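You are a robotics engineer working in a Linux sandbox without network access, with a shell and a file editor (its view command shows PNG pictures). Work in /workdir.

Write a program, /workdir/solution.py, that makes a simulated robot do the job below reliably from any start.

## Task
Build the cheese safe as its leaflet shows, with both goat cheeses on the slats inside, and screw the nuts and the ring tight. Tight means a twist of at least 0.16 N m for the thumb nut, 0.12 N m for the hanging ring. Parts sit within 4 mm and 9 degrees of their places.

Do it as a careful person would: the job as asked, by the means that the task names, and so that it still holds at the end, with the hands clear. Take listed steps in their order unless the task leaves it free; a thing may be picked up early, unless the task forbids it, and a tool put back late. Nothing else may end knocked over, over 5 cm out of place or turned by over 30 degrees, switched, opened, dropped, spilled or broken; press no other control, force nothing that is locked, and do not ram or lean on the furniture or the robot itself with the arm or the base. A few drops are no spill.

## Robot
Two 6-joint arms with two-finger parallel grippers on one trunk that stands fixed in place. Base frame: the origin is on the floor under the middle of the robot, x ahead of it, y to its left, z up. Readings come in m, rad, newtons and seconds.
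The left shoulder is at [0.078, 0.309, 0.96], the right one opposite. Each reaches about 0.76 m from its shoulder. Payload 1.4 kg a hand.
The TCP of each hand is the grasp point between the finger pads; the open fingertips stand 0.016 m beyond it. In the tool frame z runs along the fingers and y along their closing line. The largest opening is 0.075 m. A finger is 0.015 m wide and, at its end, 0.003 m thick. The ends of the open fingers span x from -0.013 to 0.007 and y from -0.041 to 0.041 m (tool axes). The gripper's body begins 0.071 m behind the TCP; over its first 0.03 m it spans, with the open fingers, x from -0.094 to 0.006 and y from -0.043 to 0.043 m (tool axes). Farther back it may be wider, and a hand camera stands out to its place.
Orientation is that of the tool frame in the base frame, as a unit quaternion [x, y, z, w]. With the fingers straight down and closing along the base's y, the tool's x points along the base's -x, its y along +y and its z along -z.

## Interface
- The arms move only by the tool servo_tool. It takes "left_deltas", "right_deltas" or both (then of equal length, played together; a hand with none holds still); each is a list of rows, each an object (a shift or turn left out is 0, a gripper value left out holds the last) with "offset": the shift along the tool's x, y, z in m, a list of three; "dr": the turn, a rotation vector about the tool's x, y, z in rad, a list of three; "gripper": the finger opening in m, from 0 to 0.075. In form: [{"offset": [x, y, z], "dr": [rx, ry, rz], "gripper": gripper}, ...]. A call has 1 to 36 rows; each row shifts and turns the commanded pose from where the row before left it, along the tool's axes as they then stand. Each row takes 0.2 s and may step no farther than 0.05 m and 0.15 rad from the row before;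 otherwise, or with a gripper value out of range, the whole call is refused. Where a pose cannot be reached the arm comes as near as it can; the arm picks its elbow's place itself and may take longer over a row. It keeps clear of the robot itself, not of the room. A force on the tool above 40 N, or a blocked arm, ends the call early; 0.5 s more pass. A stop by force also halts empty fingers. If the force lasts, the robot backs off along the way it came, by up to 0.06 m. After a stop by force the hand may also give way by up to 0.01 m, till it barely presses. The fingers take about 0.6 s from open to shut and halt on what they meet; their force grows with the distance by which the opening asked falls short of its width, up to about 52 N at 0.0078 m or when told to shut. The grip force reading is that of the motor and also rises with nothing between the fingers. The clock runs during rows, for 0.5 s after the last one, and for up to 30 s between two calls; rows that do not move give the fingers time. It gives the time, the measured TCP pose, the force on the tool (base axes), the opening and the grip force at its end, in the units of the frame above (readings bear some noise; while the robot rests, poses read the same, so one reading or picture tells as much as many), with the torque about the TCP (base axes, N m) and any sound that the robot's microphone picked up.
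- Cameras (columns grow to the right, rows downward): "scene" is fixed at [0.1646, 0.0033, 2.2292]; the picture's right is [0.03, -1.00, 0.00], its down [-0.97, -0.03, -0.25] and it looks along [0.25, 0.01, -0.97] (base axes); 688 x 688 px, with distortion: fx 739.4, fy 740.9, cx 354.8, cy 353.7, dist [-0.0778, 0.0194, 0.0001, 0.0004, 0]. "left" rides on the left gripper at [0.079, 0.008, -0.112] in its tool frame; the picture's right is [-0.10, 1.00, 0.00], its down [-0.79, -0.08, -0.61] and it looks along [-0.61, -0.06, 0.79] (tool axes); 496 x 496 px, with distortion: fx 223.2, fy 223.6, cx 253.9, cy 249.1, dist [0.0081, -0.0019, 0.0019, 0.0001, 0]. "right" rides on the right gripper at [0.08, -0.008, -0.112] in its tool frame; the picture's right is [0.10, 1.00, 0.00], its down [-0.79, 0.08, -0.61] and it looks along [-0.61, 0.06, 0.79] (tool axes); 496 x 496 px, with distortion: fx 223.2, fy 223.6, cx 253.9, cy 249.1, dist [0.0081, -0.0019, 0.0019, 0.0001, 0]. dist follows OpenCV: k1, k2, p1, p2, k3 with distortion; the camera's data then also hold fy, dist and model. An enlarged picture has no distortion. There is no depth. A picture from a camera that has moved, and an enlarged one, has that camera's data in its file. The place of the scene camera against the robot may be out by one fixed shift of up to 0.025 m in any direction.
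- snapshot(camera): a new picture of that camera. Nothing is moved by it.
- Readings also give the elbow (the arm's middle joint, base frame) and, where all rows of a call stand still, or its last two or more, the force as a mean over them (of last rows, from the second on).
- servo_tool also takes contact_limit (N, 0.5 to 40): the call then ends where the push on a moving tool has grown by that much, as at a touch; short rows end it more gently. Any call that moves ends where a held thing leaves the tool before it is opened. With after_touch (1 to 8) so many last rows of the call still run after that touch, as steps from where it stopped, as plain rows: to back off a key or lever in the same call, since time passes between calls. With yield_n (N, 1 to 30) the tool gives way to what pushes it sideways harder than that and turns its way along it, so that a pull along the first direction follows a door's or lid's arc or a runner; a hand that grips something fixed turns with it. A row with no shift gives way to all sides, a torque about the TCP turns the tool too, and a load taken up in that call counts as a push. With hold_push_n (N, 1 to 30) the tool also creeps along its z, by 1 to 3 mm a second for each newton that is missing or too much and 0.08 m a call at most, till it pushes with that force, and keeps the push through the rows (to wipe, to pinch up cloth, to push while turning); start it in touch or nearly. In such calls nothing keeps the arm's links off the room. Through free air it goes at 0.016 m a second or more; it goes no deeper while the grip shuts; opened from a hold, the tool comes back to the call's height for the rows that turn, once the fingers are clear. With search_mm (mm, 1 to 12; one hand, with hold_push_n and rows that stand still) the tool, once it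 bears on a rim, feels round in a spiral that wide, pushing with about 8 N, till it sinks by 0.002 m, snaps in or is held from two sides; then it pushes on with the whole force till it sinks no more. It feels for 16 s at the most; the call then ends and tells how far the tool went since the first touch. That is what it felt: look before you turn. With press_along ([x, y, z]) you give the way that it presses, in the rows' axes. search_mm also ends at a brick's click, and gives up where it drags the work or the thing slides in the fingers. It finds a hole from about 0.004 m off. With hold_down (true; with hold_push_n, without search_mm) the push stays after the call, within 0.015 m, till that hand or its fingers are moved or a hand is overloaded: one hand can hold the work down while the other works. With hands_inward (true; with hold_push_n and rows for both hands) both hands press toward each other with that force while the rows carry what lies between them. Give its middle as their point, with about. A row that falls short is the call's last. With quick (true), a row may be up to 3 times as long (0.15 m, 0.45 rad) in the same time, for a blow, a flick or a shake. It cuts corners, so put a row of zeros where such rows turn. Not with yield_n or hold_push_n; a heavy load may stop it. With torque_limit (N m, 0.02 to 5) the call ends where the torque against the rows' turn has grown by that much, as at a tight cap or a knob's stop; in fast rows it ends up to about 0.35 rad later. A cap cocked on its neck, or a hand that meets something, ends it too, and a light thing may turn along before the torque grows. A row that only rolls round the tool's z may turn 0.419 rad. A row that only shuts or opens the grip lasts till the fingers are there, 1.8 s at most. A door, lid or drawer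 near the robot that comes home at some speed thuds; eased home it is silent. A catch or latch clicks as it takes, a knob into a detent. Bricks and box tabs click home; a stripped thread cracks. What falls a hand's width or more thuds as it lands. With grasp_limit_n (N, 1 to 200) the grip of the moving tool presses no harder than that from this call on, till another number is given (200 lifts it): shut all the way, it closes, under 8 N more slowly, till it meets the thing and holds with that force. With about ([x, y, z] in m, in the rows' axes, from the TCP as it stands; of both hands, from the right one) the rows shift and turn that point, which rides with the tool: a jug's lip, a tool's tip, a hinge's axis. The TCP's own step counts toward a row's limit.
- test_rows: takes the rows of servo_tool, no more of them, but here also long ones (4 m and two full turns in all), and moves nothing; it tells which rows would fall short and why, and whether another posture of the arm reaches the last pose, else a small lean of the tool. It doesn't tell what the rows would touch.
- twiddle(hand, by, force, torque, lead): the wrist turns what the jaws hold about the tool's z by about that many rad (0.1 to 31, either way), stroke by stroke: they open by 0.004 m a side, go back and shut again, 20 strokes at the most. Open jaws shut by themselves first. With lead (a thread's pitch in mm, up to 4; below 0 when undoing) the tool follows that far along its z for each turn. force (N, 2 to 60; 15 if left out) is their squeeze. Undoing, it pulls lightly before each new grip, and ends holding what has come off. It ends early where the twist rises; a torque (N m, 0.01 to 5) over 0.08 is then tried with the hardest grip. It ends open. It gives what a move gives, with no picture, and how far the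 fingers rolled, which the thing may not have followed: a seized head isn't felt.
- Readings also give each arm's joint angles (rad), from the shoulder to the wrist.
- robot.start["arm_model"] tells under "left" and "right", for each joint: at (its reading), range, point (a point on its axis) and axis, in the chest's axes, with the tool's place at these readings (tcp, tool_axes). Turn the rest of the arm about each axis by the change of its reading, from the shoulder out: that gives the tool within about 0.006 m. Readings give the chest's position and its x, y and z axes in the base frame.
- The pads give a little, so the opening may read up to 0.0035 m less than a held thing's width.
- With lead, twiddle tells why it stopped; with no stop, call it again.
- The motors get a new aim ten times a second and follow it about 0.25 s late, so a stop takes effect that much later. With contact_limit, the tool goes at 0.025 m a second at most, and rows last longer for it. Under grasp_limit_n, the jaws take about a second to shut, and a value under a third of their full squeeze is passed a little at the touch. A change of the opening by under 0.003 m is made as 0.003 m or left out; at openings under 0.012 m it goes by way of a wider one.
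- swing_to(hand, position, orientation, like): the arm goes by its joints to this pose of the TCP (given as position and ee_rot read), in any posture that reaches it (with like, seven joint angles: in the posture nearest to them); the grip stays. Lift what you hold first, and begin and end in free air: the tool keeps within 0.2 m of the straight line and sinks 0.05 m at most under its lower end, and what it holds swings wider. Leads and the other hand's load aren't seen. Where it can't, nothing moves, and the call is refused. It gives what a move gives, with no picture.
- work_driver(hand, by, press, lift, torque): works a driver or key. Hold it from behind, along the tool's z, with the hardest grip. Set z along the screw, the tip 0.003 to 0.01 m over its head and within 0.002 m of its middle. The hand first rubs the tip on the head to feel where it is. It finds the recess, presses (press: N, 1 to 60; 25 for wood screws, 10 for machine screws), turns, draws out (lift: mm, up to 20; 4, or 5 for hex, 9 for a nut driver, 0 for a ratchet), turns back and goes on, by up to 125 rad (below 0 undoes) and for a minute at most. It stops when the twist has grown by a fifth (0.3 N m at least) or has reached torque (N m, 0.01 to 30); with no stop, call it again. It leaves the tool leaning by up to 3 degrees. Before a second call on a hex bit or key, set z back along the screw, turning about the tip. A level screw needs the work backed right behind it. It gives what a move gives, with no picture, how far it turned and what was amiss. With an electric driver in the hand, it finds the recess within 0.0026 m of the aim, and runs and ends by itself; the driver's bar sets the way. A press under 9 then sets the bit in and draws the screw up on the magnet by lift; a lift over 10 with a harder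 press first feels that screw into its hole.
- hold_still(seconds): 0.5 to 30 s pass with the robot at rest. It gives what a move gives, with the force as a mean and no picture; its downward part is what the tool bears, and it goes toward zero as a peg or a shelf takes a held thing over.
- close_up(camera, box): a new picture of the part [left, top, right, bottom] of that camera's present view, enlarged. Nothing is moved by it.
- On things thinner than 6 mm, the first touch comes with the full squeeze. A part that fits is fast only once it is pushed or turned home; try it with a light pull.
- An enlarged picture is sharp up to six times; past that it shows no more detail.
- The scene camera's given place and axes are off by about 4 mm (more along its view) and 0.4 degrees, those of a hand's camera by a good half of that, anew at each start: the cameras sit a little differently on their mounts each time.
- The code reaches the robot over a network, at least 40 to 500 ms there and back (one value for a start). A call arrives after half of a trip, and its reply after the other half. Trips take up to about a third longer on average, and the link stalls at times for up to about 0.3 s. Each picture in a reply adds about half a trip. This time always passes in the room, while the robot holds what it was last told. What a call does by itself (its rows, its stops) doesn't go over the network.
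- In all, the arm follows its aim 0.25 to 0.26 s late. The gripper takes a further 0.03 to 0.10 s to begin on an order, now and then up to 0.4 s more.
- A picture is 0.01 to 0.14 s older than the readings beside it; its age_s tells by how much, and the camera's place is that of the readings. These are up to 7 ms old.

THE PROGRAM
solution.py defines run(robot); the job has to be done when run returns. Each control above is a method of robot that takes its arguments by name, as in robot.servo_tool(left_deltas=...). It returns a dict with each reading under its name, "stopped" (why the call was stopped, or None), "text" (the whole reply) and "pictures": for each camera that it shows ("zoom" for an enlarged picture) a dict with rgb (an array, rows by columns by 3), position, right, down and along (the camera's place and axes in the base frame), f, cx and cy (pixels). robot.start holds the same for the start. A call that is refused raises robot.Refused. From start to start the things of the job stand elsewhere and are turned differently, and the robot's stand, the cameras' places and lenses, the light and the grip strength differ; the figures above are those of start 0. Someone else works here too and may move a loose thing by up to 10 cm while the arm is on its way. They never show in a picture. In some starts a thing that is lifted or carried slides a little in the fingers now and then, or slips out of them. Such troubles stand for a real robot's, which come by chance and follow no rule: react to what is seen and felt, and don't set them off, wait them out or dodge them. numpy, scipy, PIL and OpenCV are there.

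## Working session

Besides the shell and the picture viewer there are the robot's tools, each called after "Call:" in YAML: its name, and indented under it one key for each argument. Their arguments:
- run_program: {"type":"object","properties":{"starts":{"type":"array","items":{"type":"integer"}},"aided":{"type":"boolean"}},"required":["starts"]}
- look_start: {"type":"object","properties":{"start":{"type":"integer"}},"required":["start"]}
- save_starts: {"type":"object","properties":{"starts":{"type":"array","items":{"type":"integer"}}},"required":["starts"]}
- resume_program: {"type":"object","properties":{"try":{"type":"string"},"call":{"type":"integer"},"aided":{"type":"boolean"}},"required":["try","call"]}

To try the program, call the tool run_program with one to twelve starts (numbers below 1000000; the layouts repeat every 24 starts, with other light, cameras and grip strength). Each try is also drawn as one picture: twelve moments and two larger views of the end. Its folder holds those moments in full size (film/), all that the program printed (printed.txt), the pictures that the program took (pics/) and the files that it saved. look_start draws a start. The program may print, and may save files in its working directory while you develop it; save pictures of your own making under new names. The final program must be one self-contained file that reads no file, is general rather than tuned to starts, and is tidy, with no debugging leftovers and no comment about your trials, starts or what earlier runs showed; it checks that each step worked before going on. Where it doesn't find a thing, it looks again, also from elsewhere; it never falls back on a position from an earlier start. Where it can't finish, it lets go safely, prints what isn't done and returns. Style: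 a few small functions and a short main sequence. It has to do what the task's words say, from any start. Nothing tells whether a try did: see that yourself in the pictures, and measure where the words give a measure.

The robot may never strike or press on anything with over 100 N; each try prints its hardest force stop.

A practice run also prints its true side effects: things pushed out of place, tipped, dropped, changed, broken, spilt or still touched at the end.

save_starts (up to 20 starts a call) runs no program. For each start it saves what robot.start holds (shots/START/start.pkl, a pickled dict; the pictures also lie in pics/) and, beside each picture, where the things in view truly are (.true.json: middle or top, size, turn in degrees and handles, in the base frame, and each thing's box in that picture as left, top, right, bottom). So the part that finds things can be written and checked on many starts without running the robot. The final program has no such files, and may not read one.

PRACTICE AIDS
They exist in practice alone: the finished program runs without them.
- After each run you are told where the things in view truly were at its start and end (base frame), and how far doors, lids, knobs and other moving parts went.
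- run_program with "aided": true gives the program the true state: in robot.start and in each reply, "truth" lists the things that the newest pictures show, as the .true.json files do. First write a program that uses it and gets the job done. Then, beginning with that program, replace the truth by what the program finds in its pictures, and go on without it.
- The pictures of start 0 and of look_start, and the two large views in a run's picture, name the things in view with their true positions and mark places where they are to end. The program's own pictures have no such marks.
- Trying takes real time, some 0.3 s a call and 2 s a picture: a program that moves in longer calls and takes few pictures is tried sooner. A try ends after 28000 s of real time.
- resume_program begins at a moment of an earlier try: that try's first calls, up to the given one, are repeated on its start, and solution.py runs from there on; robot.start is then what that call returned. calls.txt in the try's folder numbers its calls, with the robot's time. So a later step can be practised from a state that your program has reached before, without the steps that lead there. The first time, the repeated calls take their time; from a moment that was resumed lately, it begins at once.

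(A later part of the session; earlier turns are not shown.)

```bash
cd /workdir; cat src/a_geom.py src/b_shapes.py src/c_vision.py
```

```text
"""Builds the cheese safe: slats, cheeses, posts, panels, roof, thumb nuts and hanging ring.

Every part has a small solid model. The models are fitted to the edges in the pictures, which gives
the true places of the parts and of the hands; grasps and ways are checked against the same models.
Lengths are in m, angles in rad, poses are 4 x 4 matrices in the robot's base frame.
"""
import functools
import itertools
from types import SimpleNamespace

import cv2
import numpy as np
from scipy.linalg import block_diag
from scipy.ndimage import distance_transform_edt
from scipy.sparse.csgraph import dijkstra
from scipy.spatial import ConvexHull, cKDTree
from scipy.spatial.transform import Rotation

MM, DEG = 1e-3, np.pi / 180
EX, EY, EZ = np.eye(3)
TABLE_Z = 0.74
RANDOM = np.random.default_rng(1)


class Failed(Exception):
    """A step did not work."""


# ---------------------------------------------------------------- poses

def vec(*values):
    return np.array(values, float)


def unit(v):
    return v / np.maximum(np.linalg.norm(v, axis=-1, keepdims=True), 1e-12)


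def wrap(angle, period=2 * np.pi):
    return (angle + period / 2) % period - period / 2


def rotation(v):
    return cv2.Rodrigues(np.array(v, float))[0]


def rotvec(R):
    return cv2.Rodrigues(np.array(R, float))[0].ravel()


def pose(p=(0, 0, 0), R=None):
    T = np.eye(4)
    T[:3, 3] = p
    if R is not None:
        T[:3, :3] = R
    return T


def turn(v, about=(0, 0, 0)):
    R = rotation(v)
    return pose(about - R @ about, R)


def flat(x, y, yaw=0.0, z=TABLE_Z):
    return pose((x, y, z), rotation(yaw * EZ))


def inverse(T):
    return np.linalg.inv(T)


def carry(T, points):
    return np.asarray(points) @ T[:3, :3].T + T[:3, 3]


def shifted(T, shift):
    moved = np.array(T)
    moved[..., :3, 3] += shift
    return moved


def yaw_of(T):
    return np.arctan2(T[1, 0] - T[0, 1], T[0, 0] + T[1, 1])


def tilt_of(T):
    return np.arccos(np.clip(T[2, 2], -1, 1))


def difference(A, B):
    """Shift and turn from pose A to pose B, in A's axes."""
    D = inverse(A) @ B
    return np.r_[D[:3, 3], rotvec(D[:3, :3])]


def nudged(T, step):
    return T @ pose(step[:3], rotation(step[3:]))


def between(A, B, share):
    return nudged(A, share * difference(A, B))


def spread(shift_mm, turn_deg):
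    return np.r_[np.ones(3) * shift_mm * MM, np.ones(3) * turn_deg * DEG]


def adjoint(T):
    """Takes a small shift and turn in T's axes to the same motion about the base frame's origin."""
    A = np.zeros((6, 6))
    A[:3, :3] = A[3:, 3:] = T[:3, :3]
    A[:3, 3:] = np.cross(T[:3, 3], T[:3, :3].T).T
    return A


# ---------------------------------------------------------------- what is known, and how well

class Frame:
    """A pose that may ride on another one. Its gain takes its entries in the filter to its own motion."""
    index, gain = None, np.eye(6)

    def __init__(self, local, parent=None):
        self.local, self.parent = local, parent

    @property
    def T(self):
        return self.parent.T @ self.local if self.parent else self.local

    @property
    def p(self):
        return self.T[:3, 3]

    def nudge(self, step):
        self.local = nudged(self.local, step)


class Belief:
    """A Kalman filter over the cameras' mounts, the arms' errors and the places of all parts."""

    def __init__(self):
        self.frames, self.P = [], np.zeros((0, 0))

    def add(self, frame, doubt):
        frame.index = len(self.P) + np.arange(len(doubt))
        self.frames.append(frame)
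        self.P = block_diag(self.P, np.diag(doubt ** 2))
        return frame

    def slope(self, frame):
        """How a frame moves with each entry of the filter."""
        S = np.zeros((6, len(self.P)))
        while frame:
            if frame.index is not None:
                S[:, frame.index] = adjoint(frame.T) @ frame.gain
            frame = frame.parent
        return S

    def nudge(self, step):
        for frame in self.frames:
            frame.nudge(step[frame.index])

    def loosen(self, frame, doubt, axes=np.eye(3)):
        """Adds doubt about a frame, given along the axes named."""
        M = block_diag(*[frame.T[:3, :3].T @ axes] * 2) * doubt
        self.P[np.ix_(frame.index, frame.index)] += M @ M.T

    def fade(self, index, keep, doubt):
        self.P[index] *= np.reshape(keep, (-1, 1))
        self.P[:, index] *= keep
        self.P[index, index] += (1 - np.square(keep)) * doubt ** 2

    def put(self, frame, T, parent, doubt, axes=np.eye(3)):
        """Sets a frame anew and forgets what was known of it."""
        frame.local, frame.parent = inverse(parent.T) @ T if parent else T, parent
        self.fade(frame.index, 0.0, 0.0)
        self.loosen(frame, doubt, axes)

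    def attach(self, frame, parent):
        """Lets a frame ride on another one from now on, and keeps what is known of it."""
        F, T = np.eye(len(self.P)), frame.T
        F[frame.index] = adjoint(inverse(T)) @ (self.slope(frame) - self.slope(parent))
        frame.local, frame.parent = inverse(parent.T) @ T if parent else T, parent
        self.P = F @ self.P @ F.T

    def relabel(self, frame, twist):
        """Turns a frame's axes; the thing itself stays as it is."""
        F = np.eye(len(self.P))
        F[np.ix_(frame.index, frame.index)] = adjoint(inverse(twist))
        frame.local, self.P = frame.local @ twist, F @ self.P @ F.T

    def doubt(self, frame, other, at):
        """The doubt about one frame against another, in the axes of the pose at."""
        S = adjoint(inverse(at)) @ (self.slope(frame) - self.slope(other))
        return np.sqrt(np.abs(np.diag(S @ self.P @ S.T)))

    def state(self):
        return self.P.copy(), [dict(vars(frame)) for frame in self.frames]

    def restore(self, state):
        self.P = state[0].copy()
        for frame, values in zip(self.frames, state[1]):
            vars(frame).update(values)


# ---------------------------------------------------------------- shapes of the parts

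TABLE, BLUE, WOOD, BRASS, CREAM, DARK, PAPER, OTHER = range(8)
SIGNS = (-1, 1)
CORNERS = [vec(x, y, 0) for x, y in ((1, 1), (-1, 1), (-1, -1), (1, -1))]
NOTCHES = vec(-1.5, -0.5, 0.5, 1.5) * 33.4 * MM


class Shape:
    """Convex solids (given in mm), and marks on the edges and outlines that a camera can find."""

    def __init__(self):
        self.blocks, self.drums, self.marks = [], [], []

    def hull(self, corners, colour):
        planes = ConvexHull(np.array(corners) * MM).equations * (1, 1, 1, -1)
        self.blocks.append((np.array(corners) * MM, np.unique(planes.round(6), axis=0), colour))

    def box(self, low, high, colour, edges=True):
        low, high = np.minimum(low, high), np.maximum(low, high)
        planes = np.c_[np.r_[np.eye(3), -np.eye(3)], np.r_[high, -low] * MM]
        self.blocks.append((np.array(list(itertools.product(*zip(low, high)))) * MM, planes, colour))
        if edges:
            (x0, y0, z0), (x1, y1, z1) = low, high
            self.prism([(x0, y0), (x1, y0), (x1, y1), (x0, y1)], z0, z1)

    def prism(self, outline, z0, z1):
        for a, b in zip(outline, outline[1:] + outline[:1]):
            self.line((*a, z0), (*b, z0))
            self.line((*a, z1), (*b, z1))
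            self.line((*a, z0), (*a, z1))

    def line(self, a, b, radius=0.0):
        a, b = vec(*a), vec(*b)
        length = np.linalg.norm(b - a)
        count = int(round(np.sqrt(length) * 1.3)) if length > 4.5 else 0
        for share in (np.arange(count) + 0.75) / (count + 0.5):
            self.mark(a + share * (b - a), unit(b - a), radius)

    def circle(self, middle, size, radius=0.0, axes=(EX, EY)):
        for angle in np.linspace(0, 2 * np.pi, 8 * int(np.ceil(np.sqrt(size) * 0.9)), endpoint=False):
            c, s = np.cos(angle), np.sin(angle)
            self.mark(middle + size * (c * axes[0] + s * axes[1]), c * axes[1] - s * axes[0], radius)

    def mark(self, point, direction, radius):
        """A point on an edge, or with a radius on the axis of a round bar, whose two outlines count."""
        self.marks += [np.r_[point * MM, direction, side * radius * MM] for side in (SIGNS if radius else (0,))]

    def drum(self, x, y, radius, z0, z1, colour, rims=True):
        self.drums.append((vec(x, y, radius, z0, z1) * MM, colour))
        self.line((x, y, z0), (x, y, z1), radius)
        for z in (z0, z1) if rims else ():
            self.circle(vec(x, y, z), radius)

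    def done(self, spacing=6 * MM):
        self.marks = np.array(self.marks).reshape(-1, 7)
        skins = [block_skin(corners, planes, spacing) for corners, planes, _ in self.blocks]
        self.skin = np.vstack(skins + [drum_skin(size, spacing) for size, _ in self.drums])
        self.low, self.high = self.skin.min(0), self.skin.max(0)
        self.middle, self.reach = (self.low + self.high) / 2, np.linalg.norm(self.high - self.low) / 2
        self.corners = self.skin[ConvexHull(self.skin).vertices]
        return self

    def distance(self, points):
        """About how far each point lies outside the shape; never too much."""
        gaps = [(planes[:, :3] @ points.T - planes[:, 3:]).max(0) for _, planes, _ in self.blocks]
        for (x, y, radius, z0, z1), _ in self.drums:
            beyond = np.abs(points[:, 2] - (z0 + z1) / 2) - (z1 - z0) / 2
            gaps.append(np.maximum(np.hypot(points[:, 0] - x, points[:, 1] - y) - radius, beyond))
        return np.min(gaps, 0)

    def cast(self, origin, rays):
        """How far each ray runs till it meets the shape, and the colour there."""
        depth, colours = np.full(len(rays), np.inf), np.full(len(rays), OTHER)
        spans = [(block_span(planes, origin, rays), colour) for _, planes, colour in self.blocks]
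        spans += [(drum_span(size, origin, rays), colour) for size, colour in self.drums]
        for (enter, leave), colour in spans:
            hit = (enter < leave) & (enter > 0) & (enter < depth)
            depth[hit], colours[hit] = enter[hit], colour
        return depth, colours


def steps(low, high, spacing):
    return np.linspace(low, high, int(np.ceil(np.linalg.norm(high - low) / spacing)) + 1)


def block_skin(corners, planes, spacing):
    grid = np.stack(np.meshgrid(*map(steps, corners.min(0), corners.max(0), [spacing] * 3)), -1).reshape(-1, 3)
    depth = (planes[:, 3] - grid @ planes[:, :3].T).min(1)
    return np.r_[corners, grid[(depth > -1e-5) & (depth < 0.55 * spacing)]]


def drum_skin(size, spacing):
    x, y, radius, z0, z1 = size
    rings = [(radius, z) for z in steps(z0, z1, spacing)] + [(r, z1) for r in steps(0, radius, spacing)]
    return np.array([(x + r * np.cos(a), y + r * np.sin(a), z) for r, z in rings for a in steps(0, 2 * np.pi, spacing / max(r, spacing))])


def block_span(planes, origin, rays):
    slope = planes[:, :3] @ rays.T
    run = (planes[:, 3] - planes[:, :3] @ origin)[:, None] / np.where(slope == 0, 1e-12, slope)
    return np.where(slope < 0, run, -np.inf).max(0), np.where(slope >= 0, run, np.inf).min(0)


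def drum_span(size, origin, rays):
    x, y, radius, z0, z1 = size
    off = origin[:2] - (x, y)
    a, b = np.maximum((rays[:, :2] ** 2).sum(1), 1e-12), rays[:, :2] @ off
    half = np.sqrt(np.maximum(b * b - a * (off @ off - radius ** 2), 0))
    caps = (vec(z0, z1) - origin[2])[:, None] / np.where(rays[:, 2] == 0, 1e-12, rays[:, 2])
    return np.maximum((-b - half) / a, caps.min(0)), np.minimum((-b + half) / a, caps.max(0))


def base_shape():
    s = Shape()
    s.box((-98.1, -98.1, 5.4), (98.1, 98.1, 19.4), WOOD)
    for x, y, _ in CORNERS:
        s.box((x * 70, y * 70, 0), (x * 86, y * 86, 5.4), OTHER, edges=False)
        s.drum(x * 78.1, y * 78.1, 2.9, 20, 138, OTHER, rims=False)
        s.circle(vec(x * 78.1, y * 78.1, 139.8), 1.9)
        s.box((x * 92, y * 70, 20), (x * 95, y * 95, 29.7), OTHER, edges=False)
        s.box((x * 70, y * 92, 20), (x * 95, y * 95, 29.7), OTHER, edges=False)
        s.prism([(x * a, y * b) for a, b in ((95, 95), (70, 95), (70, 92), (92, 92), (92, 70), (95, 70))], 20, 29.7)
    ends = [-64] + [y / MM + side * 7.15 for y in NOTCHES for side in SIGNS] + [64]
    for side in SIGNS:
        s.box((side * 37.8, -64, 19.7), (side * 46.4, 64, 26.3), WOOD)
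        for y0, y1 in zip(ends[::2], ends[1::2]):
            s.box((side * 37.8, y0, 26.3), (side * 46.4, y1, 29.6), WOOD)
    return s.done()


def post_shape():
    s = Shape()
    s.box((-13, -13, 0), (13, 13, 100), BLUE, edges=False)
    s.box((7, -4, -0.05), (13.05, 4, 100.05), WOOD, edges=False)
    s.box((-4, 7, -0.05), (4, 13.05, 100.05), WOOD, edges=False)
    s.box((-4, -4, -0.05), (4, 4, 100.05), OTHER, edges=False)
    s.prism([(-13, -13), (13, -13), (13, -4), (7, -4), (7, 4), (13, 4), (13, 13), (4, 13), (4, 7), (-4, 7), (-4, 13), (-13, 13)], 0, 100)
    s.prism([(-4, -4), (4, -4), (4, 4), (-4, 4)], 0, 100)
    return s.done()


def panel_shape(places=((0, 0),)):
    s = Shape()
    for (y, z), side in itertools.product(places, SIGNS):
        s.box((side * 53.3, y - 3, z), (side * 69.5, y + 3, z + 99), WOOD, edges=False)
        s.box((-53.3, y - 3, z + 49.5 + side * 37.1), (53.3, y + 3, z + 49.5 + side * 49.5), WOOD, edges=False)
        for face in (y - 3, y + 3):
            s.line((side * 53.3, face, z + 12.4), (side * 53.3, face, z + 86.6))
            s.line((-53.3, face, z + 49.5 + side * 37.1), (53.3, face, z + 49.5 + side * 37.1))
    for y, z in places:
        s.box((-53.3, y - 0.3, z + 12.4), (53.3, y + 0.3, z + 86.6), OTHER, edges=False)
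        s.prism([(-69.5, y - 3), (69.5, y - 3), (69.5, y + 3), (-69.5, y + 3)], z, z + 99)
    return s


def roof_shape():
    s = Shape()
    s.box((-98.2, -98.2, 0), (98.2, 98.2, 11.9), BLUE)
    s.drum(0, 0, 18.1, 12, 28.8, BLUE, rims=False)
    s.circle(vec(0, 0, 28.8), 17.6)
    s.drum(0, 0, 2.9, 29, 36.5, OTHER, rims=False)
    for corner in CORNERS:
        for z in (0, 11.9):
            s.circle(corner * 78.1 + z * EZ, 3.8)
    return s.done()


def ring_shape():
    s = Shape()
    s.drum(0, 0, 13, 0, 9.5, DARK)
    s.hull([(r * np.cos(a), r * np.sin(a), z) for r, z in ((13, 9.5), (6, 14.6)) for a in np.arange(8) * np.pi / 4], DARK)
    s.circle(vec(0, 0, 30.1), 14.7, 3.05, (EX, EZ))
    for angle in np.arange(16) * np.pi / 8:
        middle = vec(14.7 * np.cos(angle), 0, 30.1 + 14.7 * np.sin(angle))
        s.box(middle - 2.4, middle + 2.4, DARK, edges=False)
    return s.done()


def slat_shape():
    s = Shape()
    s.box((-58, -6, 0), (58, 6, 12), WOOD)
    return s.done()


def cheese_shape():
    s = Shape()
    s.drum(0, 0, 28.2, 6, 26, CREAM, rims=False)
    s.drums.append((vec(0, 0, 27.2, 0, 31.4) * MM, CREAM))
    s.circle(vec(0, 0, 31.4), 27.2)
    s.circle(vec(0, 0, 2.5), 27.3)
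    return s.done()


def nut_shape():
    s = Shape()
    s.drum(0, 0, 12.05, 4.2, 13, BRASS, rims=False)
    s.drum(0, 0, 8, 0, 4.2, BRASS, rims=False)
    s.circle(vec(0, 0, 4.2), 12.05)
    s.circle(vec(0, 0, 13.4), 11.7)
    s.circle(vec(0, 0, 13.8), 3.05)
    return s.done()
< truncated lines 407-511 >
...turn origin + rays * (z - origin[2]) / np.minimum(rays[:, 2:], -1e-3)

    def scale(self, point):
        """Pixels to a metre at this point."""
        return self.focal[0] / max(np.linalg.norm(point - self.T[:3, 3]), 0.08)

    def inside(self, pixels, margin=0):
        return ((pixels > margin) & (pixels < self.size - 1 - margin)).all(-1)

    def sample(self, pixels):
        return cv2.remap(self.smooth, pixels.astype(np.float32), None, cv2.INTER_LINEAR, borderMode=cv2.BORDER_REPLICATE)

    def like(self):
        return self.colours(self.smooth)

    def colours(self, rgb):
        """For each pixel, how much it looks like each of the known colours."""
        r, g, b = np.moveaxis(np.log(rgb + 2.0) - self.camera.white, -1, 0)
        seen = np.stack([r - g, b - g, (r + g + b) / 3], -1).astype(np.float32)
        far = (((seen[..., None, :] - COLOUR_MIDDLE) / COLOUR_SPREAD) ** 2).sum(-1)
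        like = (1 + far / 8) ** -4
        return like / like.sum(-1, keepdims=True) @ ALIKE


def camera_pose(picture):
    R = np.array([picture["right"], picture["down"], picture["along"]]).T
    return pose(picture["position"], Rotation.from_matrix(R).as_matrix())


class Camera(Frame):
    """The scene camera, or one that rides on an arm."""

    def __init__(self, robot, name, arm=None):
        picture = robot.start["pictures"][name]
        self.nominal = (inverse(arm.reading) if arm else np.eye(4)) @ camera_pose(picture)
        super().__init__(self.nominal, arm)
        self.robot, self.name, self.white = robot, name, None
        self.whole = View(picture, self)

    def zoom(self, points, least=0.2):
        """An enlarged picture round these points; least is its smallest share of the whole view."""
        size = self.whole.size
        pixels = np.clip(self.whole.project(np.reshape(points, (-1, 3))), 0, size)
        half = np.clip(np.ptp(pixels, axis=0).max() * 0.55, least * size / 2, size / 2)
        middle = np.clip((pixels.min(0) + pixels.max(0)) / 2, half, size - half)
        box = [int(edge) for edge in (*(middle - half), *(middle + half))]
        picture = self.robot.close_up(camera=self.name, box=box)["pictures"]["zoom"]
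        if self.parent:
            self.parent.locate(camera_pose(picture) @ inverse(self.nominal))
        return View(picture, self)


def cast(bodies, origin, rays):
    """Depth, colour and number of the body that each ray meets first; the table's number is -1."""
    depth = np.where(rays[:, 2] < -1e-3, (TABLE_Z - origin[2]) / np.minimum(rays[:, 2], -1e-3), np.inf)
    on_top = (np.abs(origin[:2] + rays[:, :2] * np.minimum(depth, 9)[:, None]) < (1.0, 0.8)).all(1)
    colours, owners = np.where(on_top & np.isfinite(depth), TABLE, OTHER), np.full(len(rays), -1)
    for number, body in enumerate(bodies):
        T = body.T
        way = carry(T, body.shape.middle) - origin
        near = np.flatnonzero(way @ way - np.maximum(rays @ way, 0) ** 2 < body.shape.reach ** 2)
        if len(near):
            run, colour = body.shape.cast(carry(inverse(T), origin), rays[near] @ T[:3, :3])
            first = run < depth[near]
            depth[near[first]], colours[near[first]], owners[near[first]] = run[first], colour[first], number
    return depth, colours, owners


def render(view, bodies, step, low=(0, 0), high=(np.inf, np.inf)):
    """Pixels on a grid, with the depth, colour and body that the models put there."""
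    pixels = np.stack(np.meshgrid(*[np.arange(max(a, 0) + step / 2, min(b, view.size - 1), step) for a, b in zip(low, high)]), -1)
    return (pixels, *(a.reshape(pixels.shape[:2]) for a in cast(bodies, view.T[:3, 3], view.rays(pixels))))


def outline(view, body, marks):
    """Places and directions of a body's edge marks, as this camera sees them."""
    T = body.T
    points, directions = carry(T, marks[:, :3]), marks[:, 3:6] @ T[:3, :3].T
    return points + marks[:, 6:] * unit(np.cross(directions, points - view.T[:3, 3])), directions


def visible_marks(view, body, bodies):
    """The marks of a body that nothing hides, with their pixels, normals and the colours on either side."""
    origin = view.T[:3, 3]
    points, directions = outline(view, body, body.shape.marks)
    pixels = view.project(points)
    along = view.project(points + MM * directions) - pixels
    run = np.linalg.norm(points - origin, axis=1)
    keep = view.inside(pixels, 4) & ((points - origin) @ view.T[:3, 2] > 0.03)
    keep &= np.linalg.norm(along, axis=1) > 0.25 * MM * view.focal[0] / run
    numbers, pixels, normals = np.flatnonzero(keep), pixels[keep], unit(along[keep]) @ [[0, 1], [-1, 0]]
    aside = max(1.5, view.focal[0] / 500) * normals
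    rays = np.r_[unit(points[keep] - origin), view.rays(np.r_[pixels - aside, pixels + aside])]
    depth, colours, owners = (a.reshape(3, -1) for a in cast(bodies, origin, rays))
    slack = 1.2 * MM + np.abs(body.shape.marks[numbers, 6]) * 0.7
    robot = np.array([b.kind == "robot" for b in bodies] + [False])
    keep = (depth[0] > run[keep] - slack) & ~(robot[owners] & (depth < run[keep] + 0.01)).any(0)
    return numbers[keep], pixels[keep], normals[keep], colours[1:, keep].T


def find_edges(view, pixels, normals, sides, reach):
    """For each expected edge: how far along its normal the picture has it, and how clearly."""
    steps = np.arange(-int(reach) - 3, int(reach) + 4.0)
    line = pixels[:, None] + steps[:, None] * normals[:, None]
    along = (normals @ [[0, 1], [-1, 0]])[:, None] * 1.5
    rgb = (view.sample(line - along) + view.sample(line) + view.sample(line + along)) / 3
    slope = np.linalg.norm(rgb[:, 2:] - rgb[:, :-2], axis=-1)
    contrast = slope[:, 1:-1] / (rgb[:, 2:-2].mean(-1) + 25)
    like, rows = view.colours(rgb), np.arange(len(pixels))
    first, second = like[rows, :, sides[:, 0]], like[rows, :, sides[:, 1]]
    first_drop, second_rise = first[:, :-4] - first[:, 4:], second[:, 4:] - second[:, :-4]
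    fits = np.where((sides[:, :1] == sides[:, 1:]), 0.35 * (first[:, :-4] + first[:, 4:]),
                    0.1 + np.maximum(first_drop, second_rise) * 0.6 + np.minimum(first_drop, second_rise) * 0.3)
    fits = np.where((sides == OTHER).any(1)[:, None], np.maximum(fits, 0.5), fits)
    peak = (slope[:, 1:-1] >= slope[:, :-2]) & (slope[:, 1:-1] > slope[:, 2:])
    clear = peak * np.maximum(fits, 0) * contrast ** 2 / (contrast ** 2 + 0.12 ** 2)
    best = (clear * np.exp(-0.6 * (steps[2:-2] / reach) ** 2)).argmax(1)
    before, top, after = (slope[rows, best + k] for k in range(3))
    return steps[best + 2] + np.clip(0.5 * (before - after) / np.minimum(before - 2 * top + after, -1e-6), -0.5, 0.5), clear[rows, best]


def match(view, body, bodies, reach):
    """Pairs a body's visible edges with edges in the picture, no farther off than reach."""
    numbers, pixels, normals, sides = visible_marks(view, body, bodies)
    if len(numbers) < 6:
        return None
    scale = view.scale(carry(body.T, body.shape.marks[numbers, :3].mean(0)))
    reach = np.clip(reach * scale, 2, 40)
    offsets, clear = find_edges(view, pixels, normals, sides, reach)
    return SimpleNamespace(view=view, body=body, marks=body.shape.marks[numbers], normals=normals,
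                           found=pixels + offsets[:, None] * normals, clear=clear, reach=reach, scale=scale)


def misfit(pair):
    points, _ = outline(pair.view, pair.body, pair.marks)
    return points, ((pair.view.project(points) - pair.found) * pair.normals).sum(1)


def normal_equations(belief, pairs):
    H, b = np.zeros_like(belief.P), np.zeros(len(belief.P))
    for pair in pairs:
        (points, error), camera = misfit(pair), pair.view.T
        local = carry(inverse(camera), points)
        across = pair.normals * pair.view.focal / local[:, 2:]
        slope = np.c_[across, -(across * local[:, :2]).sum(1) / local[:, 2]] @ camera[:3, :3].T
        J, S = np.c_[slope, np.cross(points, slope)], belief.slope(pair.body) - belief.slope(pair.view.camera)
        weight = pair.clear / (1 + (error / (0.3 * pair.reach)) ** 2) ** 2
        weight *= min(1, 3 / np.sqrt(len(error))) / (0.4 ** 2 + (0.2 * MM * pair.scale) ** 2)
        H, b = H + S.T @ (J.T @ (J * weight[:, None])) @ S, b + S.T @ (J.T @ (weight * error))
    return H, b


def in_view(view, body):
    middle = carry(body.T, body.shape.middle)
    ahead = (middle - view.T[:3, 3]) @ view.T[:3, 2] > -body.shape.reach
    return ahead and len(body.shape.marks) and view.inside(view.project(carry(body.T, body.shape.marks[::3, :3]))).any()


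def stray(belief, view, body):
    """How far from their expected places a body's edges may lie, across the line of sight."""
    doubt = belief.doubt(body, view.camera, pose(carry(body.T, body.shape.middle), view.T[:3, :3]))
    return 2.2 * np.hypot(doubt[:2].max(), doubt[3:].max() * body.shape.reach)


def fit(belief, views, targets, bodies, reach=None, first_step=None):
    """Corrects all that is believed till the targets' edges lie on the pictures' edges."""
    moved = np.zeros(len(belief.P)) if first_step is None else first_step
    belief.nudge(moved)
    seen = [(view, body, reach or min(stray(belief, view, body), 0.012)) for view in views for body in targets if in_view(view, body)]
    farthest = max([far for _, _, far in seen], default=0)
    for share in (1, 0.8, 0.5, 0.3, 0.15, 0) if farthest > 4 * MM else (1, 0.5, 0):
        pairs = [pair for view, body, far in seen if (pair := match(view, body, bodies, MM + share * far))]
        for _ in range(3):
            H, b = normal_equations(belief, pairs)
            P = np.linalg.solve(np.eye(len(H)) + belief.P @ H, belief.P)
            step = P @ (H @ moved - b) - moved
            belief.nudge(step)
            moved = moved + step
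    belief.P = (P + P.T) / 2
    return pairs


def agreement(pairs, body=None):
    """The share of the expected edges that was found in place, and their number."""
    good = [np.minimum(pair.clear / 0.25, 1) * (np.abs(misfit(pair)[1]) < max(1.0, 0.6 * MM * pair.scale))
            for pair in pairs if body in (None, pair.body)]
    return (np.concatenate(good).mean(), sum(map(len, good))) if good else (0.0, 0)


def table_white(view, bodies):
    """The camera's colour of the table, against which all other colours are judged."""
    pixels, depth, colours, _ = render(view, bodies, view.size / 60)
    spots = view.on_level(pixels, TABLE_Z).reshape(*depth.shape, 3)
    near = (colours == TABLE) & (np.abs(spots[..., :2] - (0.6, 0)) < (0.25, 0.55)).all(-1)
    seen = np.log(view.sample(pixels)[near] + 2)
    reddest = seen[:, 0] - seen[:, 1] + 0.5 * (seen[:, 2] - seen[:, 1])
    return np.median(seen[reddest > np.percentile(reddest, 80) - 0.12], 0)


def coloured_points(view, bodies, targets):
    """Points on and round the targets, but not at their very outline: their expected colours, and which are on the targets."""
    corners = np.clip(view.project(np.vstack([carry(body.T, body.shape.corners) for body in targets])), 0, view.size)
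    step = max(np.sqrt(np.prod(np.ptp(corners, axis=0))) / 45, 2)
    pixels, depth, colours, owners = render(view, bodies, step, corners.min(0) - 5 * step, corners.max(0) + 5 * step)
    wanted = np.isin(owners, [bodies.index(body) for body in targets])
    if not wanted.any():
        return np.zeros((0, 3)), np.zeros(0, int), np.zeros(0, bool)
    off_outline = step * (distance_transform_edt(wanted) + distance_transform_edt(~wanted) - 0.5)
    keep = (off_outline > 2.5) & (wanted | (off_outline < 5 * step))
    keep &= (colours != OTHER) & ~np.array([body.kind == "robot" for body in bodies] + [False])[owners]
    return view.T[:3, 3] + view.rays(pixels[keep]) * depth[keep, None], colours[keep], wanted[keep]


def likeness(view, body, bodies):
    """How well the colours on and round a body fit the picture; None if too little of it can be seen."""
    points, colours, on = coloured_points(view, bodies, [body])
    if on.sum() < 25:
        return None
    like = view.colours(view.sample(view.project(points)[None]))[0, np.arange(len(points)), colours]
    return min(like[side].mean() for side in (on, ~on) if side.any())


def merit(pairs, views, body, bodies):
    """From 0 to 2: how well a body's edges and colours fit the pictures; None if it is hidden."""
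    share, count = agreement(pairs, body)
    likes = [like for view in views if (like := likeness(view, body, bodies)) is not None]
    return share + max(likes) if likes and count >= 10 else None


def read_grooves(belief, view, post, bodies):
    """Gathers on which faces a post is grooved, by where it isn't blue. Tells whether its model had to be turned."""
    spots = [(13, z) for z in range(12, 90, 15)] + [(10, -0.1), (10, 100.1)] * 2
    probes = np.array([[(x, y, z) for y in (0, -8.5, 8.5)] for x, z in spots]) * MM
    points = np.array([carry(post.T @ turn(k * np.pi / 2 * EZ), probes) for k in range(4)]).reshape(-1, 3)
    origin, pixels = view.T[:3, 3], view.project(points)
    seen = view.inside(pixels, 3) & (cast(bodies, origin, unit(points - origin))[0] > np.linalg.norm(points - origin, axis=1) - MM)
    blue = view.colours(view.sample(pixels[None]))[0, :, BLUE].reshape(4, -1, 3)
    flanks, pixels = blue[..., 1:].min(-1), pixels.reshape(4, -1, 3, 2)
    weight = seen.reshape(4, -1, 3).all(-1) * np.clip(np.linalg.norm(pixels[:, :, 1] - pixels[:, :, 2], axis=-1) / 15 - 0.6, 0, 1)
    post.grooves = 0.9 * post.grooves + (weight * (flanks > 0.35) * np.clip(0.7 * flanks - blue[..., 0], -0.25, 0.25)).sum(1)
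    first = (post.grooves + np.roll(post.grooves, -1) + (0.05, 0, 0, 0)).argmax()
    post.grooves = np.roll(post.grooves, -first)
    belief.relabel(post, turn(first * np.pi / 2 * EZ))
    return first != 0


def rough_step(belief, view, targets, bodies, alone=False, cells=124):
    """A first correction, from draws of what may be, that brings the colours in the picture into place."""
    points, colours, _ = coloured_points(view, bodies, targets)
    if len(points) < 20:
        return np.zeros(len(belief.P))
    like = view.colours(cv2.resize(view.smooth, (cells, cells), interpolation=cv2.INTER_AREA))
    like[render(view, [body for body in bodies if body.kind == "robot"], view.size / cells)[3] >= 0] = 0.3
    S = belief.slope(targets[0]) - belief.slope(None if alone else view.camera)
    root = np.linalg.cholesky(S @ belief.P @ S.T + 1e-12 * np.eye(6))
    draws = RANDOM.normal(size=(900, 6)) * 1.3
    for _ in range(4):
        motions = draws @ root.T
        pixels = view.project(points + motions[:, None, :3] + np.cross(motions[:, None, 3:], points))
        x, y = np.clip(np.moveaxis(pixels, -1, 0) * cells / view.size, 0, cells - 1).astype(int)
        score = np.where(view.inside(pixels), like[y, x, colours], 0.3).mean(1) - 0.001 * (draws ** 2).sum(1)
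        best = draws[np.argsort(-score)[:12]]
        draws = np.r_[best, RANDOM.multivariate_normal(best[:4].mean(0), np.cov(best.T), 250)]
    return belief.P @ S.T @ np.linalg.solve(root.T, best[0])
```

```bash
cd /workdir; sed -n 200,263p src/b_shapes.py; sed -n 1,45p src/c_vision.py; cat src/d_arm.py src/e_find.py
```

```text
    s.circle(vec(0, 0, 13.4), 11.7)
    s.circle(vec(0, 0, 13.8), 3.05)
    return s.done()


def rack_shape(s):
    s.box((-49, -97, 0), (49, 97, 4), WOOD, edges=False)
    ends = [-97] + [y + side * 4 for y, _ in RACK_SLOTS for side in SIGNS] + [97]
    for side, (y0, y1) in itertools.product(SIGNS, zip(ends[::2], ends[1::2])):
        s.box((side * 33, y0, 4), (side * 49, y1, 18), WOOD, edges=False)
    return s


def leaflet_shape():
    s = Shape()
    s.hull([(x + back, y, z) for x, z in ((-77, 0), (78, 268)) for y in (-215, 215) for back in (0, 12)], PAPER)
    s.box((-70, -215, 0), (90, 215, 1), OTHER, edges=False)
    for side in SIGNS:
        s.line((-77, side * 215, 0), (78, side * 215, 268))
    s.line((-77, -215, 0), (-77, 215, 0))
    return s.done(15 * MM)


def block_shape(low, high, spacing=20 * MM):
    s = Shape()
    s.box(low, high, OTHER, edges=False)
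    return s.done(spacing)


@functools.cache
def hand_shape(gap_mm):
    """The gripper in its tool frame, with its camera."""
    s = Shape()
    for side in SIGNS:
        finger = ((7, 0, 16), (-7, 0, 16), (7, 3, 16), (-7, 3, 16), (7, 0, -66), (-82, 0, -66), (7, 28, -66), (-82, 28, -66))
        s.hull([(x, side * (gap_mm / 2 + y), z) for x, y, z in finger], DARK)
    s.box((-94, -50, -98), (8, 50, -66), DARK, edges=False)
    s.drum(-44, 0, 36, -200, -98, DARK, rims=False)
    housing = [vec(80, y, -112) + up * vec(0.79, 0, 0.61) + ahead * vec(-0.61, 0, 0.79)
               for y in (-22, 22) for up in (-21, 21) for ahead in (-25, 1)]
    s.hull(housing, DARK)
    s.hull([(x, y, z) for y in (-15, 15) for x, z in ((-15, -150), (-15, -125), (66, -126), (85, -150))], DARK)
    return s.done(12 * MM)


RACK_SLOTS = [(y, 4) for y in (-75, -25, 25, 75)]
SHAPES = dict(base=base_shape(), post=post_shape(), panel=panel_shape().done(), roof=roof_shape(), ring=ring_shape(), slat=slat_shape(),
              cheese=cheese_shape(), nut=nut_shape(), leaflet=leaflet_shape(), rack=rack_shape(panel_shape(RACK_SLOTS)).done())
EMPTY_RACK = rack_shape(Shape()).done()
LINKS = [block_shape((-45, -50, -50), (45, 50, 310)), block_shape((-95, -50, -45), (45, 50, 280)), block_shape((-42, -42, -35), (42, 42, 110))]
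CHEST = block_shape((-120, -425, 840), (152, 425, 905))
KEPT_FREE = block_shape((-230, -140, 0), (230, 140, 1), 8 * MM)
FLOOR = block_shape((-1000, -2000, -5), (0, 2000, 0.1), 1.0)


class Body(Frame):
    """A part, or a piece of the robot, at its present place."""

    def __init__(self, kind, T, parent=None, shape=None):
        super().__init__(T, parent)
        self.kind, self.shape, self.seat = kind, shape or SHAPES[kind], None
        self.merit, self.grooves = 2.0, np.zeros(4)


# ---------------------------------------------------------------- pictures

# Log red/green, log blue/green and log brightness against the table's colour: middles and spreads.
COLOUR_MIDDLE = np.array([(0, 0, -0.05), (-0.68, 0.25, 0.05), (-0.11, -0.24, 0.25), (-0.1, -0.7, 0.2), (-0.28, -0.07, 0.8),
                          (-0.31, 0.16, -0.65), (-0.33, 0.17, 0.6)])
COLOUR_SPREAD = np.array([(0.08, 0.06, 0.3), (0.15, 0.1, 0.45), (0.11, 0.08, 0.45), (0.16, 0.2, 0.6), (0.06, 0.07, 0.3),
                          (0.11, 0.1, 0.45), (0.07, 0.07, 0.5)])
# How well a colour that is seen (row) stands for one that is expected (column): shade and gloss change colours.
ALIKE = np.maximum(np.eye(7, 8), 0.3 * np.outer(np.arange(7) != TABLE, np.arange(8) != TABLE))
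ALIKE[[CREAM, WOOD, WOOD], [BRASS, BRASS, CREAM]] = 0.7, 0.5, 0.5


class View:
    """A picture and the camera that took it."""

    def __init__(self, picture, camera):
        self.camera, self.rgb, self.size = camera, picture["rgb"], len(picture["rgb"])
        self.focal = vec(picture["f"], picture.get("fy", picture["f"]))
        self.centre, self.dist = vec(picture["cx"], picture["cy"]) - 0.5, picture.get("dist")
        self.smooth = cv2.GaussianBlur(self.rgb.astype(np.float32), (0, 0), 0.7)

    @property
    def T(self):
        return self.camera.T

    def project(self, points):
        local = carry(inverse(self.T), points)
        x, y = np.moveaxis(local[..., :2] / np.maximum(local[..., 2:], 1e-3), -1, 0)
        if self.dist is not None:
            k1, k2, p1, p2, _ = self.dist
            r2 = np.minimum(x * x + y * y, 4.0)
            gain = 1 + k1 * r2 + k2 * r2 * r2
            x, y = x * gain + 2 * p1 * x * y + p2 * (r2 + 2 * x * x), y * gain + p1 * (r2 + 2 * y * y) + 2 * p2 * x * y
        return np.stack([x, y], -1) * self.focal + self.centre

    def rays(self, pixels):
        xy = (np.reshape(pixels, (-1, 2)) - self.centre) / self.focal
        if self.dist is not None and len(xy):
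            xy = cv2.undistortPoints(xy[:, None], np.eye(3), np.array(self.dist, float))[:, 0]
        return unit(np.c_[xy, np.ones(len(xy))] @ self.T[:3, :3].T)

    def on_level(self, pixels, z):
        origin, rays = self.T[:3, 3], self.rays(pixels)
        return origin + rays * (z - origin[2]) / np.minimum(rays[:, 2:], -1e-3)

# ---------------------------------------------------------------- arms

JOINT_LOW, JOINT_HIGH = vec(-2.4, -1.2, 0.5, -1.47, -1.35, -1.98), vec(2.4, 1.95, 2.75, 1.47, 1.35, 1.98)
JOINT_AXES = (2, 1, 1, 1, 0, 2)
JOINT_SHIFTS = [(0, 0, 0), (0.02, 0, 0), (0, 0, 0.264), (-0.06, 0, 0.245), (0, 0, 0.074), (0, 0, 0)]
WRIST_TO_TCP = vec(0.044, 0, 0.1663)
LINK_MASSES = vec(0, 0, 0.9, 0.5, 0.6, 0.8)
# Each joint may read wrong by a fixed angle, by a share of its angle, by its load and by its play.
JOINT_DOUBT = np.repeat(vec(2.0, 0.6, 0.25, 0.13), 6) * DEG
MIDDLE_POSTURE = vec(0, 0.6, 1.3, 0.8, 0, 0)


def joint_frames(shoulder, q):
    """The frames behind the six joints, and the tool's; q may be a stack of postures."""
    frames, T = [], pose(shoulder)
    for angle, axis, shift in zip(np.moveaxis(q, -1, 0), JOINT_AXES, JOINT_SHIFTS):
        step, a, b = np.tile(pose(shift), (*np.shape(angle), 1, 1)), (axis + 1) % 3, (axis + 2) % 3
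        step[..., a, a] = step[..., b, b] = np.cos(angle)
        step[..., b, a], step[..., a, b] = np.sin(angle), -np.sin(angle)
        frames.append(T := T @ step)
    return frames + [T @ pose(WRIST_TO_TCP)]


def joint_angles(shoulder, T):
    """The posture for each tool pose; where it is too far, the elbow comes out straight."""
    x, y, z = np.moveaxis(T[..., :3, 3] - T[..., :3, :3] @ WRIST_TO_TCP - shoulder, -1, 0)
    swivel = np.arctan2(y, x)
    c, s = np.cos(swivel)[..., None], np.sin(swivel)[..., None]
    ahead, aside = c * T[..., 0, :3] + s * T[..., 1, :3], c * T[..., 1, :3] - s * T[..., 0, :3]
    pitch = np.arctan2(ahead[..., 2], T[..., 2, 2])
    out, up = np.hypot(x, y) - 0.02 - 0.074 * np.sin(pitch), z - 0.074 * np.cos(pitch)
    upper, fore = 0.264, np.hypot(0.06, 0.245)
    bend = np.arccos(np.clip((out ** 2 + up ** 2 - upper ** 2 - fore ** 2) / (2 * upper * fore), -1, 1))
    lift, elbow = np.arctan2(out, up) - np.arctan2(fore * np.sin(bend), upper + fore * np.cos(bend)), bend + np.arctan2(0.06, 0.245)
    return np.stack([swivel, lift, elbow, wrap(pitch - lift - elbow), -np.arcsin(np.clip(aside[..., 2], -1, 1)),
                     np.arctan2(aside[..., 0], aside[..., 1])], -1)


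def leeway(q):
    """How far a posture is from the nearest end of a joint; below zero it can't be taken."""
    return np.minimum(q - JOINT_LOW, JOINT_HIGH - q).min(-1)


def heading_pose(p, heading, pitch):
    """The tool at p, leaning by pitch from straight down towards the heading."""
    return pose(p, rotation(heading * EZ) @ rotation((np.pi - pitch) * EY))


class Arm(Frame):
    """One arm. As a frame it is the true pose of the tool, which the filter tells from the read one."""

    def __init__(self, robot, name, belief):
        super().__init__(np.eye(4))
        self.robot, self.name, self.belief = robot, name, belief
        self.side = 1 if name == "left" else -1
        self.shoulder, self.errors, self.read_q = vec(0.06, 0.3 * self.side, 0.96), np.zeros(24), None
        self.hand, self.held = Body("robot", np.eye(4), self, hand_shape(75)), None
        self.links = [Body("robot", np.eye(4), shape=shape) for shape in LINKS]
        self.bodies, self.park, self.width = self.links + [self.hand], vec(1.7 * self.side, -0.1, 1.55, 1.2, 0, 0), None
        belief.add(self, JOINT_DOUBT)
        self.read(robot.start)
        self.aim = self.reading
        self.camera = belief.add(Camera(robot, name, self), spread(2.2, 0.25))

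    @property
    def parked(self):
        return np.abs(self.q - self.park).max() < 0.2

    def tool(self, q):
        return joint_frames(self.shoulder, q)[-1]

    def posture(self, T):
        return joint_angles(self.shoulder, T)

    def error_terms(self, q):
        """The joints' axes and places, and how the joints' errors follow from the filter's entries."""
        frames = joint_frames(self.shoulder, q)
        axes, places = np.array([T[:3, k] for T, k in zip(frames, JOINT_AXES)]), np.array([T[:3, 3] for T in frames[:6]])
        masses = np.r_[places[:5], [carry(frames[6], (-0.035, 0, -0.1))]]
        loads = [np.cross(LINK_MASSES[k:] @ (masses[k:] - places[k]), -9.81 * EZ) @ axes[k] for k in range(6)]
        return axes, places, np.hstack([np.eye(6), np.diag(q - MIDDLE_POSTURE), np.diag(loads), np.eye(6)])

    def read(self, reply):
        self.gap, self.force = reply[self.name + "_finger_gap"], vec(*reply.get(self.name + "_mean force", reply[self.name + "_wrist_force"]))
        self.twist = reply[self.name + "_wrist_torque"][2]
        self.hand.shape = hand_shape(round(self.gap / MM))
        self.locate(pose(reply[self.name + "_position"], Rotation.from_quat(reply[self.name + "_ee_rot"]).as_matrix()))

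    def locate(self, reading):
        """Takes in a new reading of the tool's pose. What was known of the joints' play fades as they move."""
        q = self.posture(reading)
        if self.read_q is not None:
            travel = np.abs(q - self.read_q)
            keep = np.exp(-(travel + 0.2 * travel.sum()) / 0.1)
            self.belief.fade(self.index[18:], keep, JOINT_DOUBT[18:])
            self.errors = self.errors * np.r_[np.ones(18), keep]
        self.reading, self.read_q, self.terms = reading, q, self.error_terms(q)
        self.nudge(0)

    def nudge(self, step):
        axes, places, terms = self.terms
        self.errors = self.errors + step
        self.q = self.read_q + terms @ self.errors
        frames = joint_frames(self.shoulder, self.q)
        self.local = frames[-1]
        self.gain = adjoint(inverse(self.local)) @ np.c_[np.cross(places, axes), axes].T @ terms
        for link, T in zip(self.links, frames[1:4]):
            link.local = T

    def rows(self, postures, speed=1.0, since=None):
        """Rows that take the true tool through these postures, from where the rows before have left its aim."""
        rows, last_q = [], self.q if since is None else since
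        for q in postures:
            tools = self.tool(np.linspace(last_q, q, 7))
            lengths = np.array([np.linalg.norm(difference(A, B).reshape(2, 3), axis=1) for A, B in zip(tools, tools[1:])])
            for true_q in np.linspace(last_q, q, int((lengths.max(0) * 6 / (0.04, 0.125)).max() / speed) + 2)[1:]:
                goal = self.tool(true_q - self.error_terms(true_q)[2] @ self.errors)
                step, self.aim = difference(self.aim, goal), goal
                count = int((np.linalg.norm(step.reshape(2, 3), axis=1) / (0.049, 0.148)).max()) + 1
                rows += [dict(offset=(step[:3] @ rotation(step[3:] * k / count) / count).tolist(), dr=(step[3:] / count).tolist()) for k in range(count)]
            last_q = q
        return rows

    def line(self, goal, start=None, spacing=0.02):
        """Postures along the straight line to a tool pose."""
        start = self.T if start is None else start
        shift, twist = np.linalg.norm(difference(start, goal).reshape(2, 3), axis=1)
        shares = np.linspace(0, 1, int(max(shift / spacing, twist / 0.12)) + 2)[1:]
        return self.posture(np.array([between(start, goal, share) for share in shares]))


# ---------------------------------------------------------------- finding parts

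def resting(kind, *turns):
    """How a part lies on the table after these turns, against a flat frame under its middle."""
    shape, T = SHAPES[kind], functools.reduce(np.matmul, [turn(v) for v in turns], np.eye(4))
    return shifted(T, -np.r_[carry(T, shape.middle)[:2], carry(T, shape.corners)[:, 2].min()])


# For each kind: its colour, and its ways to lie with the turns to try (step and span, in degrees).
LOOKS = dict(
    roof=(BLUE, [(resting("roof"), 5, 90)]),
    base=(WOOD, [(resting("base"), 5, 90)]),
    rack=(WOOD, [(resting("rack"), 5, 180)]),
    leaflet=(PAPER, [(resting("leaflet", -48 * DEG * EZ), 6, 100)]),
    post=(BLUE, [(resting("post"), 18, 360), (resting("post", np.pi / 2 * EY), 8, 180)]),
    cheese=(CREAM, [(resting("cheese"), 360, 360), (resting("cheese", np.pi / 2 * EY), 15, 180)]),
    slat=(WOOD, [(resting("slat"), 4, 180)]),
    nut=(BRASS, [(resting("nut"), 360, 360)]),
    ring=(DARK, [(resting("ring", -106.2 * DEG * EX), 15, 360), (resting("ring"), 20, 180)]),
    panel=(WOOD, [(resting("panel", np.pi / 2 * EX), 6, 180)]))
# Turns that leave a part's outline as it is, but not its edges.
VARIANTS = dict(base=[np.eye(4), turn(np.pi / 2 * EZ)])


def on_table(shift_mm, turn_deg):
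    return spread(vec(shift_mm, shift_mm, 0.25), vec(0.2, 0.2, turn_deg))


def table_edge(view, bodies):
    """How far ahead of the robot the table begins."""
    spots = np.stack(np.meshgrid(np.arange(0.1, 0.6, MM), np.arange(-0.5, 0.5, 0.01), TABLE_Z), -1)[:, :, 0]
    pixels = view.project(spots)
    hidden = cast([body for body in bodies if body.kind == "robot"], view.T[:3, 3], view.rays(pixels))[2].reshape(pixels.shape[:2]) >= 0
    share = np.percentile(view.colours(view.sample(pixels))[..., TABLE] * (view.inside(pixels) & ~hidden), 65, axis=0)
    return spots[0, np.cumsum(share - 0.8 * np.percentile(share, 85)).argmin() + 1, 0]


def unexplained(cell, view, colour):
    """For each pixel: how much it has this colour without a known body being the reason, and whether one covers it."""
    bodies = cell.bodies()
    _, _, colours, owners = render(view, bodies, 2)
    opaque = np.array([body.kind in ("robot", "leaflet") for body in bodies] + [False])[owners]
    reason = opaque | (owners >= 0) & ((colours == colour) | (colours == OTHER))

    def grown(mask, by):
        return cv2.dilate(cv2.resize(mask.astype(np.uint8), (view.size,) * 2), np.ones((by, by))) > 0

    return view.like[..., colour].astype(np.float32) * ~grown(reason, 3), grown(owners >= 0, 1)


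def template(view, shape, T, colour):
    """Pixel offsets on a shape and just round it, from the pixel of its middle."""
    centre, corners = view.project(carry(T, shape.middle)), view.project(carry(T, shape.corners))
    step = max(np.sqrt(np.prod(np.ptp(corners, axis=0))) / 28, 1.0)
    grid = np.stack(np.meshgrid(*[np.arange(a - 3 * step, b + 3 * step, step) for a, b in zip(corners.min(0), corners.max(0))]), -1)
    depth, colours = shape.cast(carry(inverse(T), view.T[:3, 3]), view.rays(grid) @ T[:3, :3])
    on = (np.isfinite(depth) & (colours == colour)).reshape(grid.shape[:2])
    around = (cv2.dilate(on.astype(np.uint8), np.ones((5, 5))) > 0) & ~np.isfinite(depth).reshape(on.shape)
    return [np.round(grid[mask] - centre).astype(int) for mask in (on, around)]


def proposals(cell, view, kind):
    """Poses at which a part of this kind would explain the picture's colours, the best first."""
    (colour, rests), shape, found = LOOKS[kind], SHAPES[kind], []
    like, covered = unexplained(cell, view, colour)
    tile = view.size // (8 if shape.reach < 0.1 else 4)
    inner = np.where(covered, np.maximum(like, 0.35), like)

    def mean(picture, pixels):
        return cv2.remap(picture, pixels.astype(np.int16), None, cv2.INTER_NEAREST, borderMode=cv2.BORDER_REPLICATE).mean(1)

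    for (rest, step, span), corner in itertools.product(rests, itertools.product(range(0, view.size, tile), repeat=2)):
        height = TABLE_Z + carry(rest, shape.middle)[2]
        spot = view.on_level(vec(*corner) + tile / 2, height)[0]
        if not (0.05 < spot[0] < 1.15 and abs(spot[1]) < 0.85):
            continue
        size = view.scale(spot) * np.sort(shape.high - shape.low)[1]
        seeds = corner + np.stack(np.meshgrid(*[np.arange(0, tile, max(int(size / 16), 2))] * 2), -1).reshape(-1, 2)
        seeds = seeds[mean(like, seeds[:, None] + RANDOM.normal(0, size / 4, (24, 2)).astype(int)) > 0.42]
        for yaw in np.arange(0, span, step) * DEG if len(seeds) else ():
            on, around = template(view, shape, flat(*spot[:2], yaw) @ rest, colour)
            scores = mean(inner, seeds[:, None] + on) - mean(like, seeds[:, None] + around)
            odds = 1.0 if rest is rests[0][0] else 0.8
            found.append((scores.max() * odds, flat(*view.on_level(seeds[scores.argmax()], height)[0, :2], yaw) @ rest))
    kept = []
    for score, T in sorted(found, key=lambda entry: -entry[0]):
        if score > 0.22 and len(kept) < 12 and all(np.abs(difference(T, other) / spread(20, 40)).max() > 1 for _, other in kept):
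            kept.append((score, T))
    return kept


def confirm(cell, camera, body, T):
    """Fits a body to a close picture from a proposed pose; it stays there if edges and colours agree."""
    belief, bodies = cell.belief, cell.bodies() + [body]
    view, before, results = camera.zoom(carry(T, body.shape.corners * 1.15)), belief.state(), []
    for leaning in (0, spread((0, 0, 3), (5, 5, 0))):
        belief.restore(before)
        belief.put(body, T, None, on_table(3 + 70 * body.shape.reach, 5) + leaning)
        belief.nudge(rough_step(belief, view, [body], bodies, alone=True))
        rough = body.T
        for variant in VARIANTS.get(body.kind, [np.eye(4)]):
            belief.restore(before)
            belief.put(body, rough @ variant, None, spread(20, 3) if body.kind == "leaflet" else on_table(40, 12) + leaning)
            pairs, body.grooves = fit(belief, [view], [body], bodies, 3 * MM + 0.05 * body.shape.reach), np.zeros(4)
            if body.kind == "post" and read_grooves(belief, view, body, bodies):
                belief.loosen(body, on_table(5, 10) + leaning / 2)
                pairs = fit(belief, [view], [body], bodies, 3 * MM)
            results.append((merit(pairs, [view], body, bodies) or 0, belief.state()))
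        score, state = max(results, key=lambda result: result[0])
        if not 0.75 < score < 1.2:
            break
    trace("confirm", body.kind, round(score, 2), len(results))
    belief.restore(state if score > 1.05 else before)
    return score > 1.05


def overlaps(body, T, other):
    return (other.shape.distance(carry(inverse(other.T) @ T, body.shape.skin)) < 1.5 * MM).mean() > 0.3


def find(cell, view, missing):
    """Looks in one picture for the bodies that are missing, the plainest first; those found join the known ones."""
    for least, kind in itertools.product((0.55, 0.25), LOOKS):
        wanted, refused = [body for body in missing if body.kind == kind and body not in cell.things], 0
        for score, T in proposals(cell, view, kind) if wanted else ():
            plain = score > least - 2 * SHAPES[kind].reach
            if wanted and plain and refused < 3 and not any(overlaps(wanted[-1], T, other) for other in cell.things):
                if confirm(cell, view.camera, wanted[-1], T):
                    cell.things.append(wanted.pop())
                else:
                    refused += 1
                trace("find", kind, round(score, 2))
```

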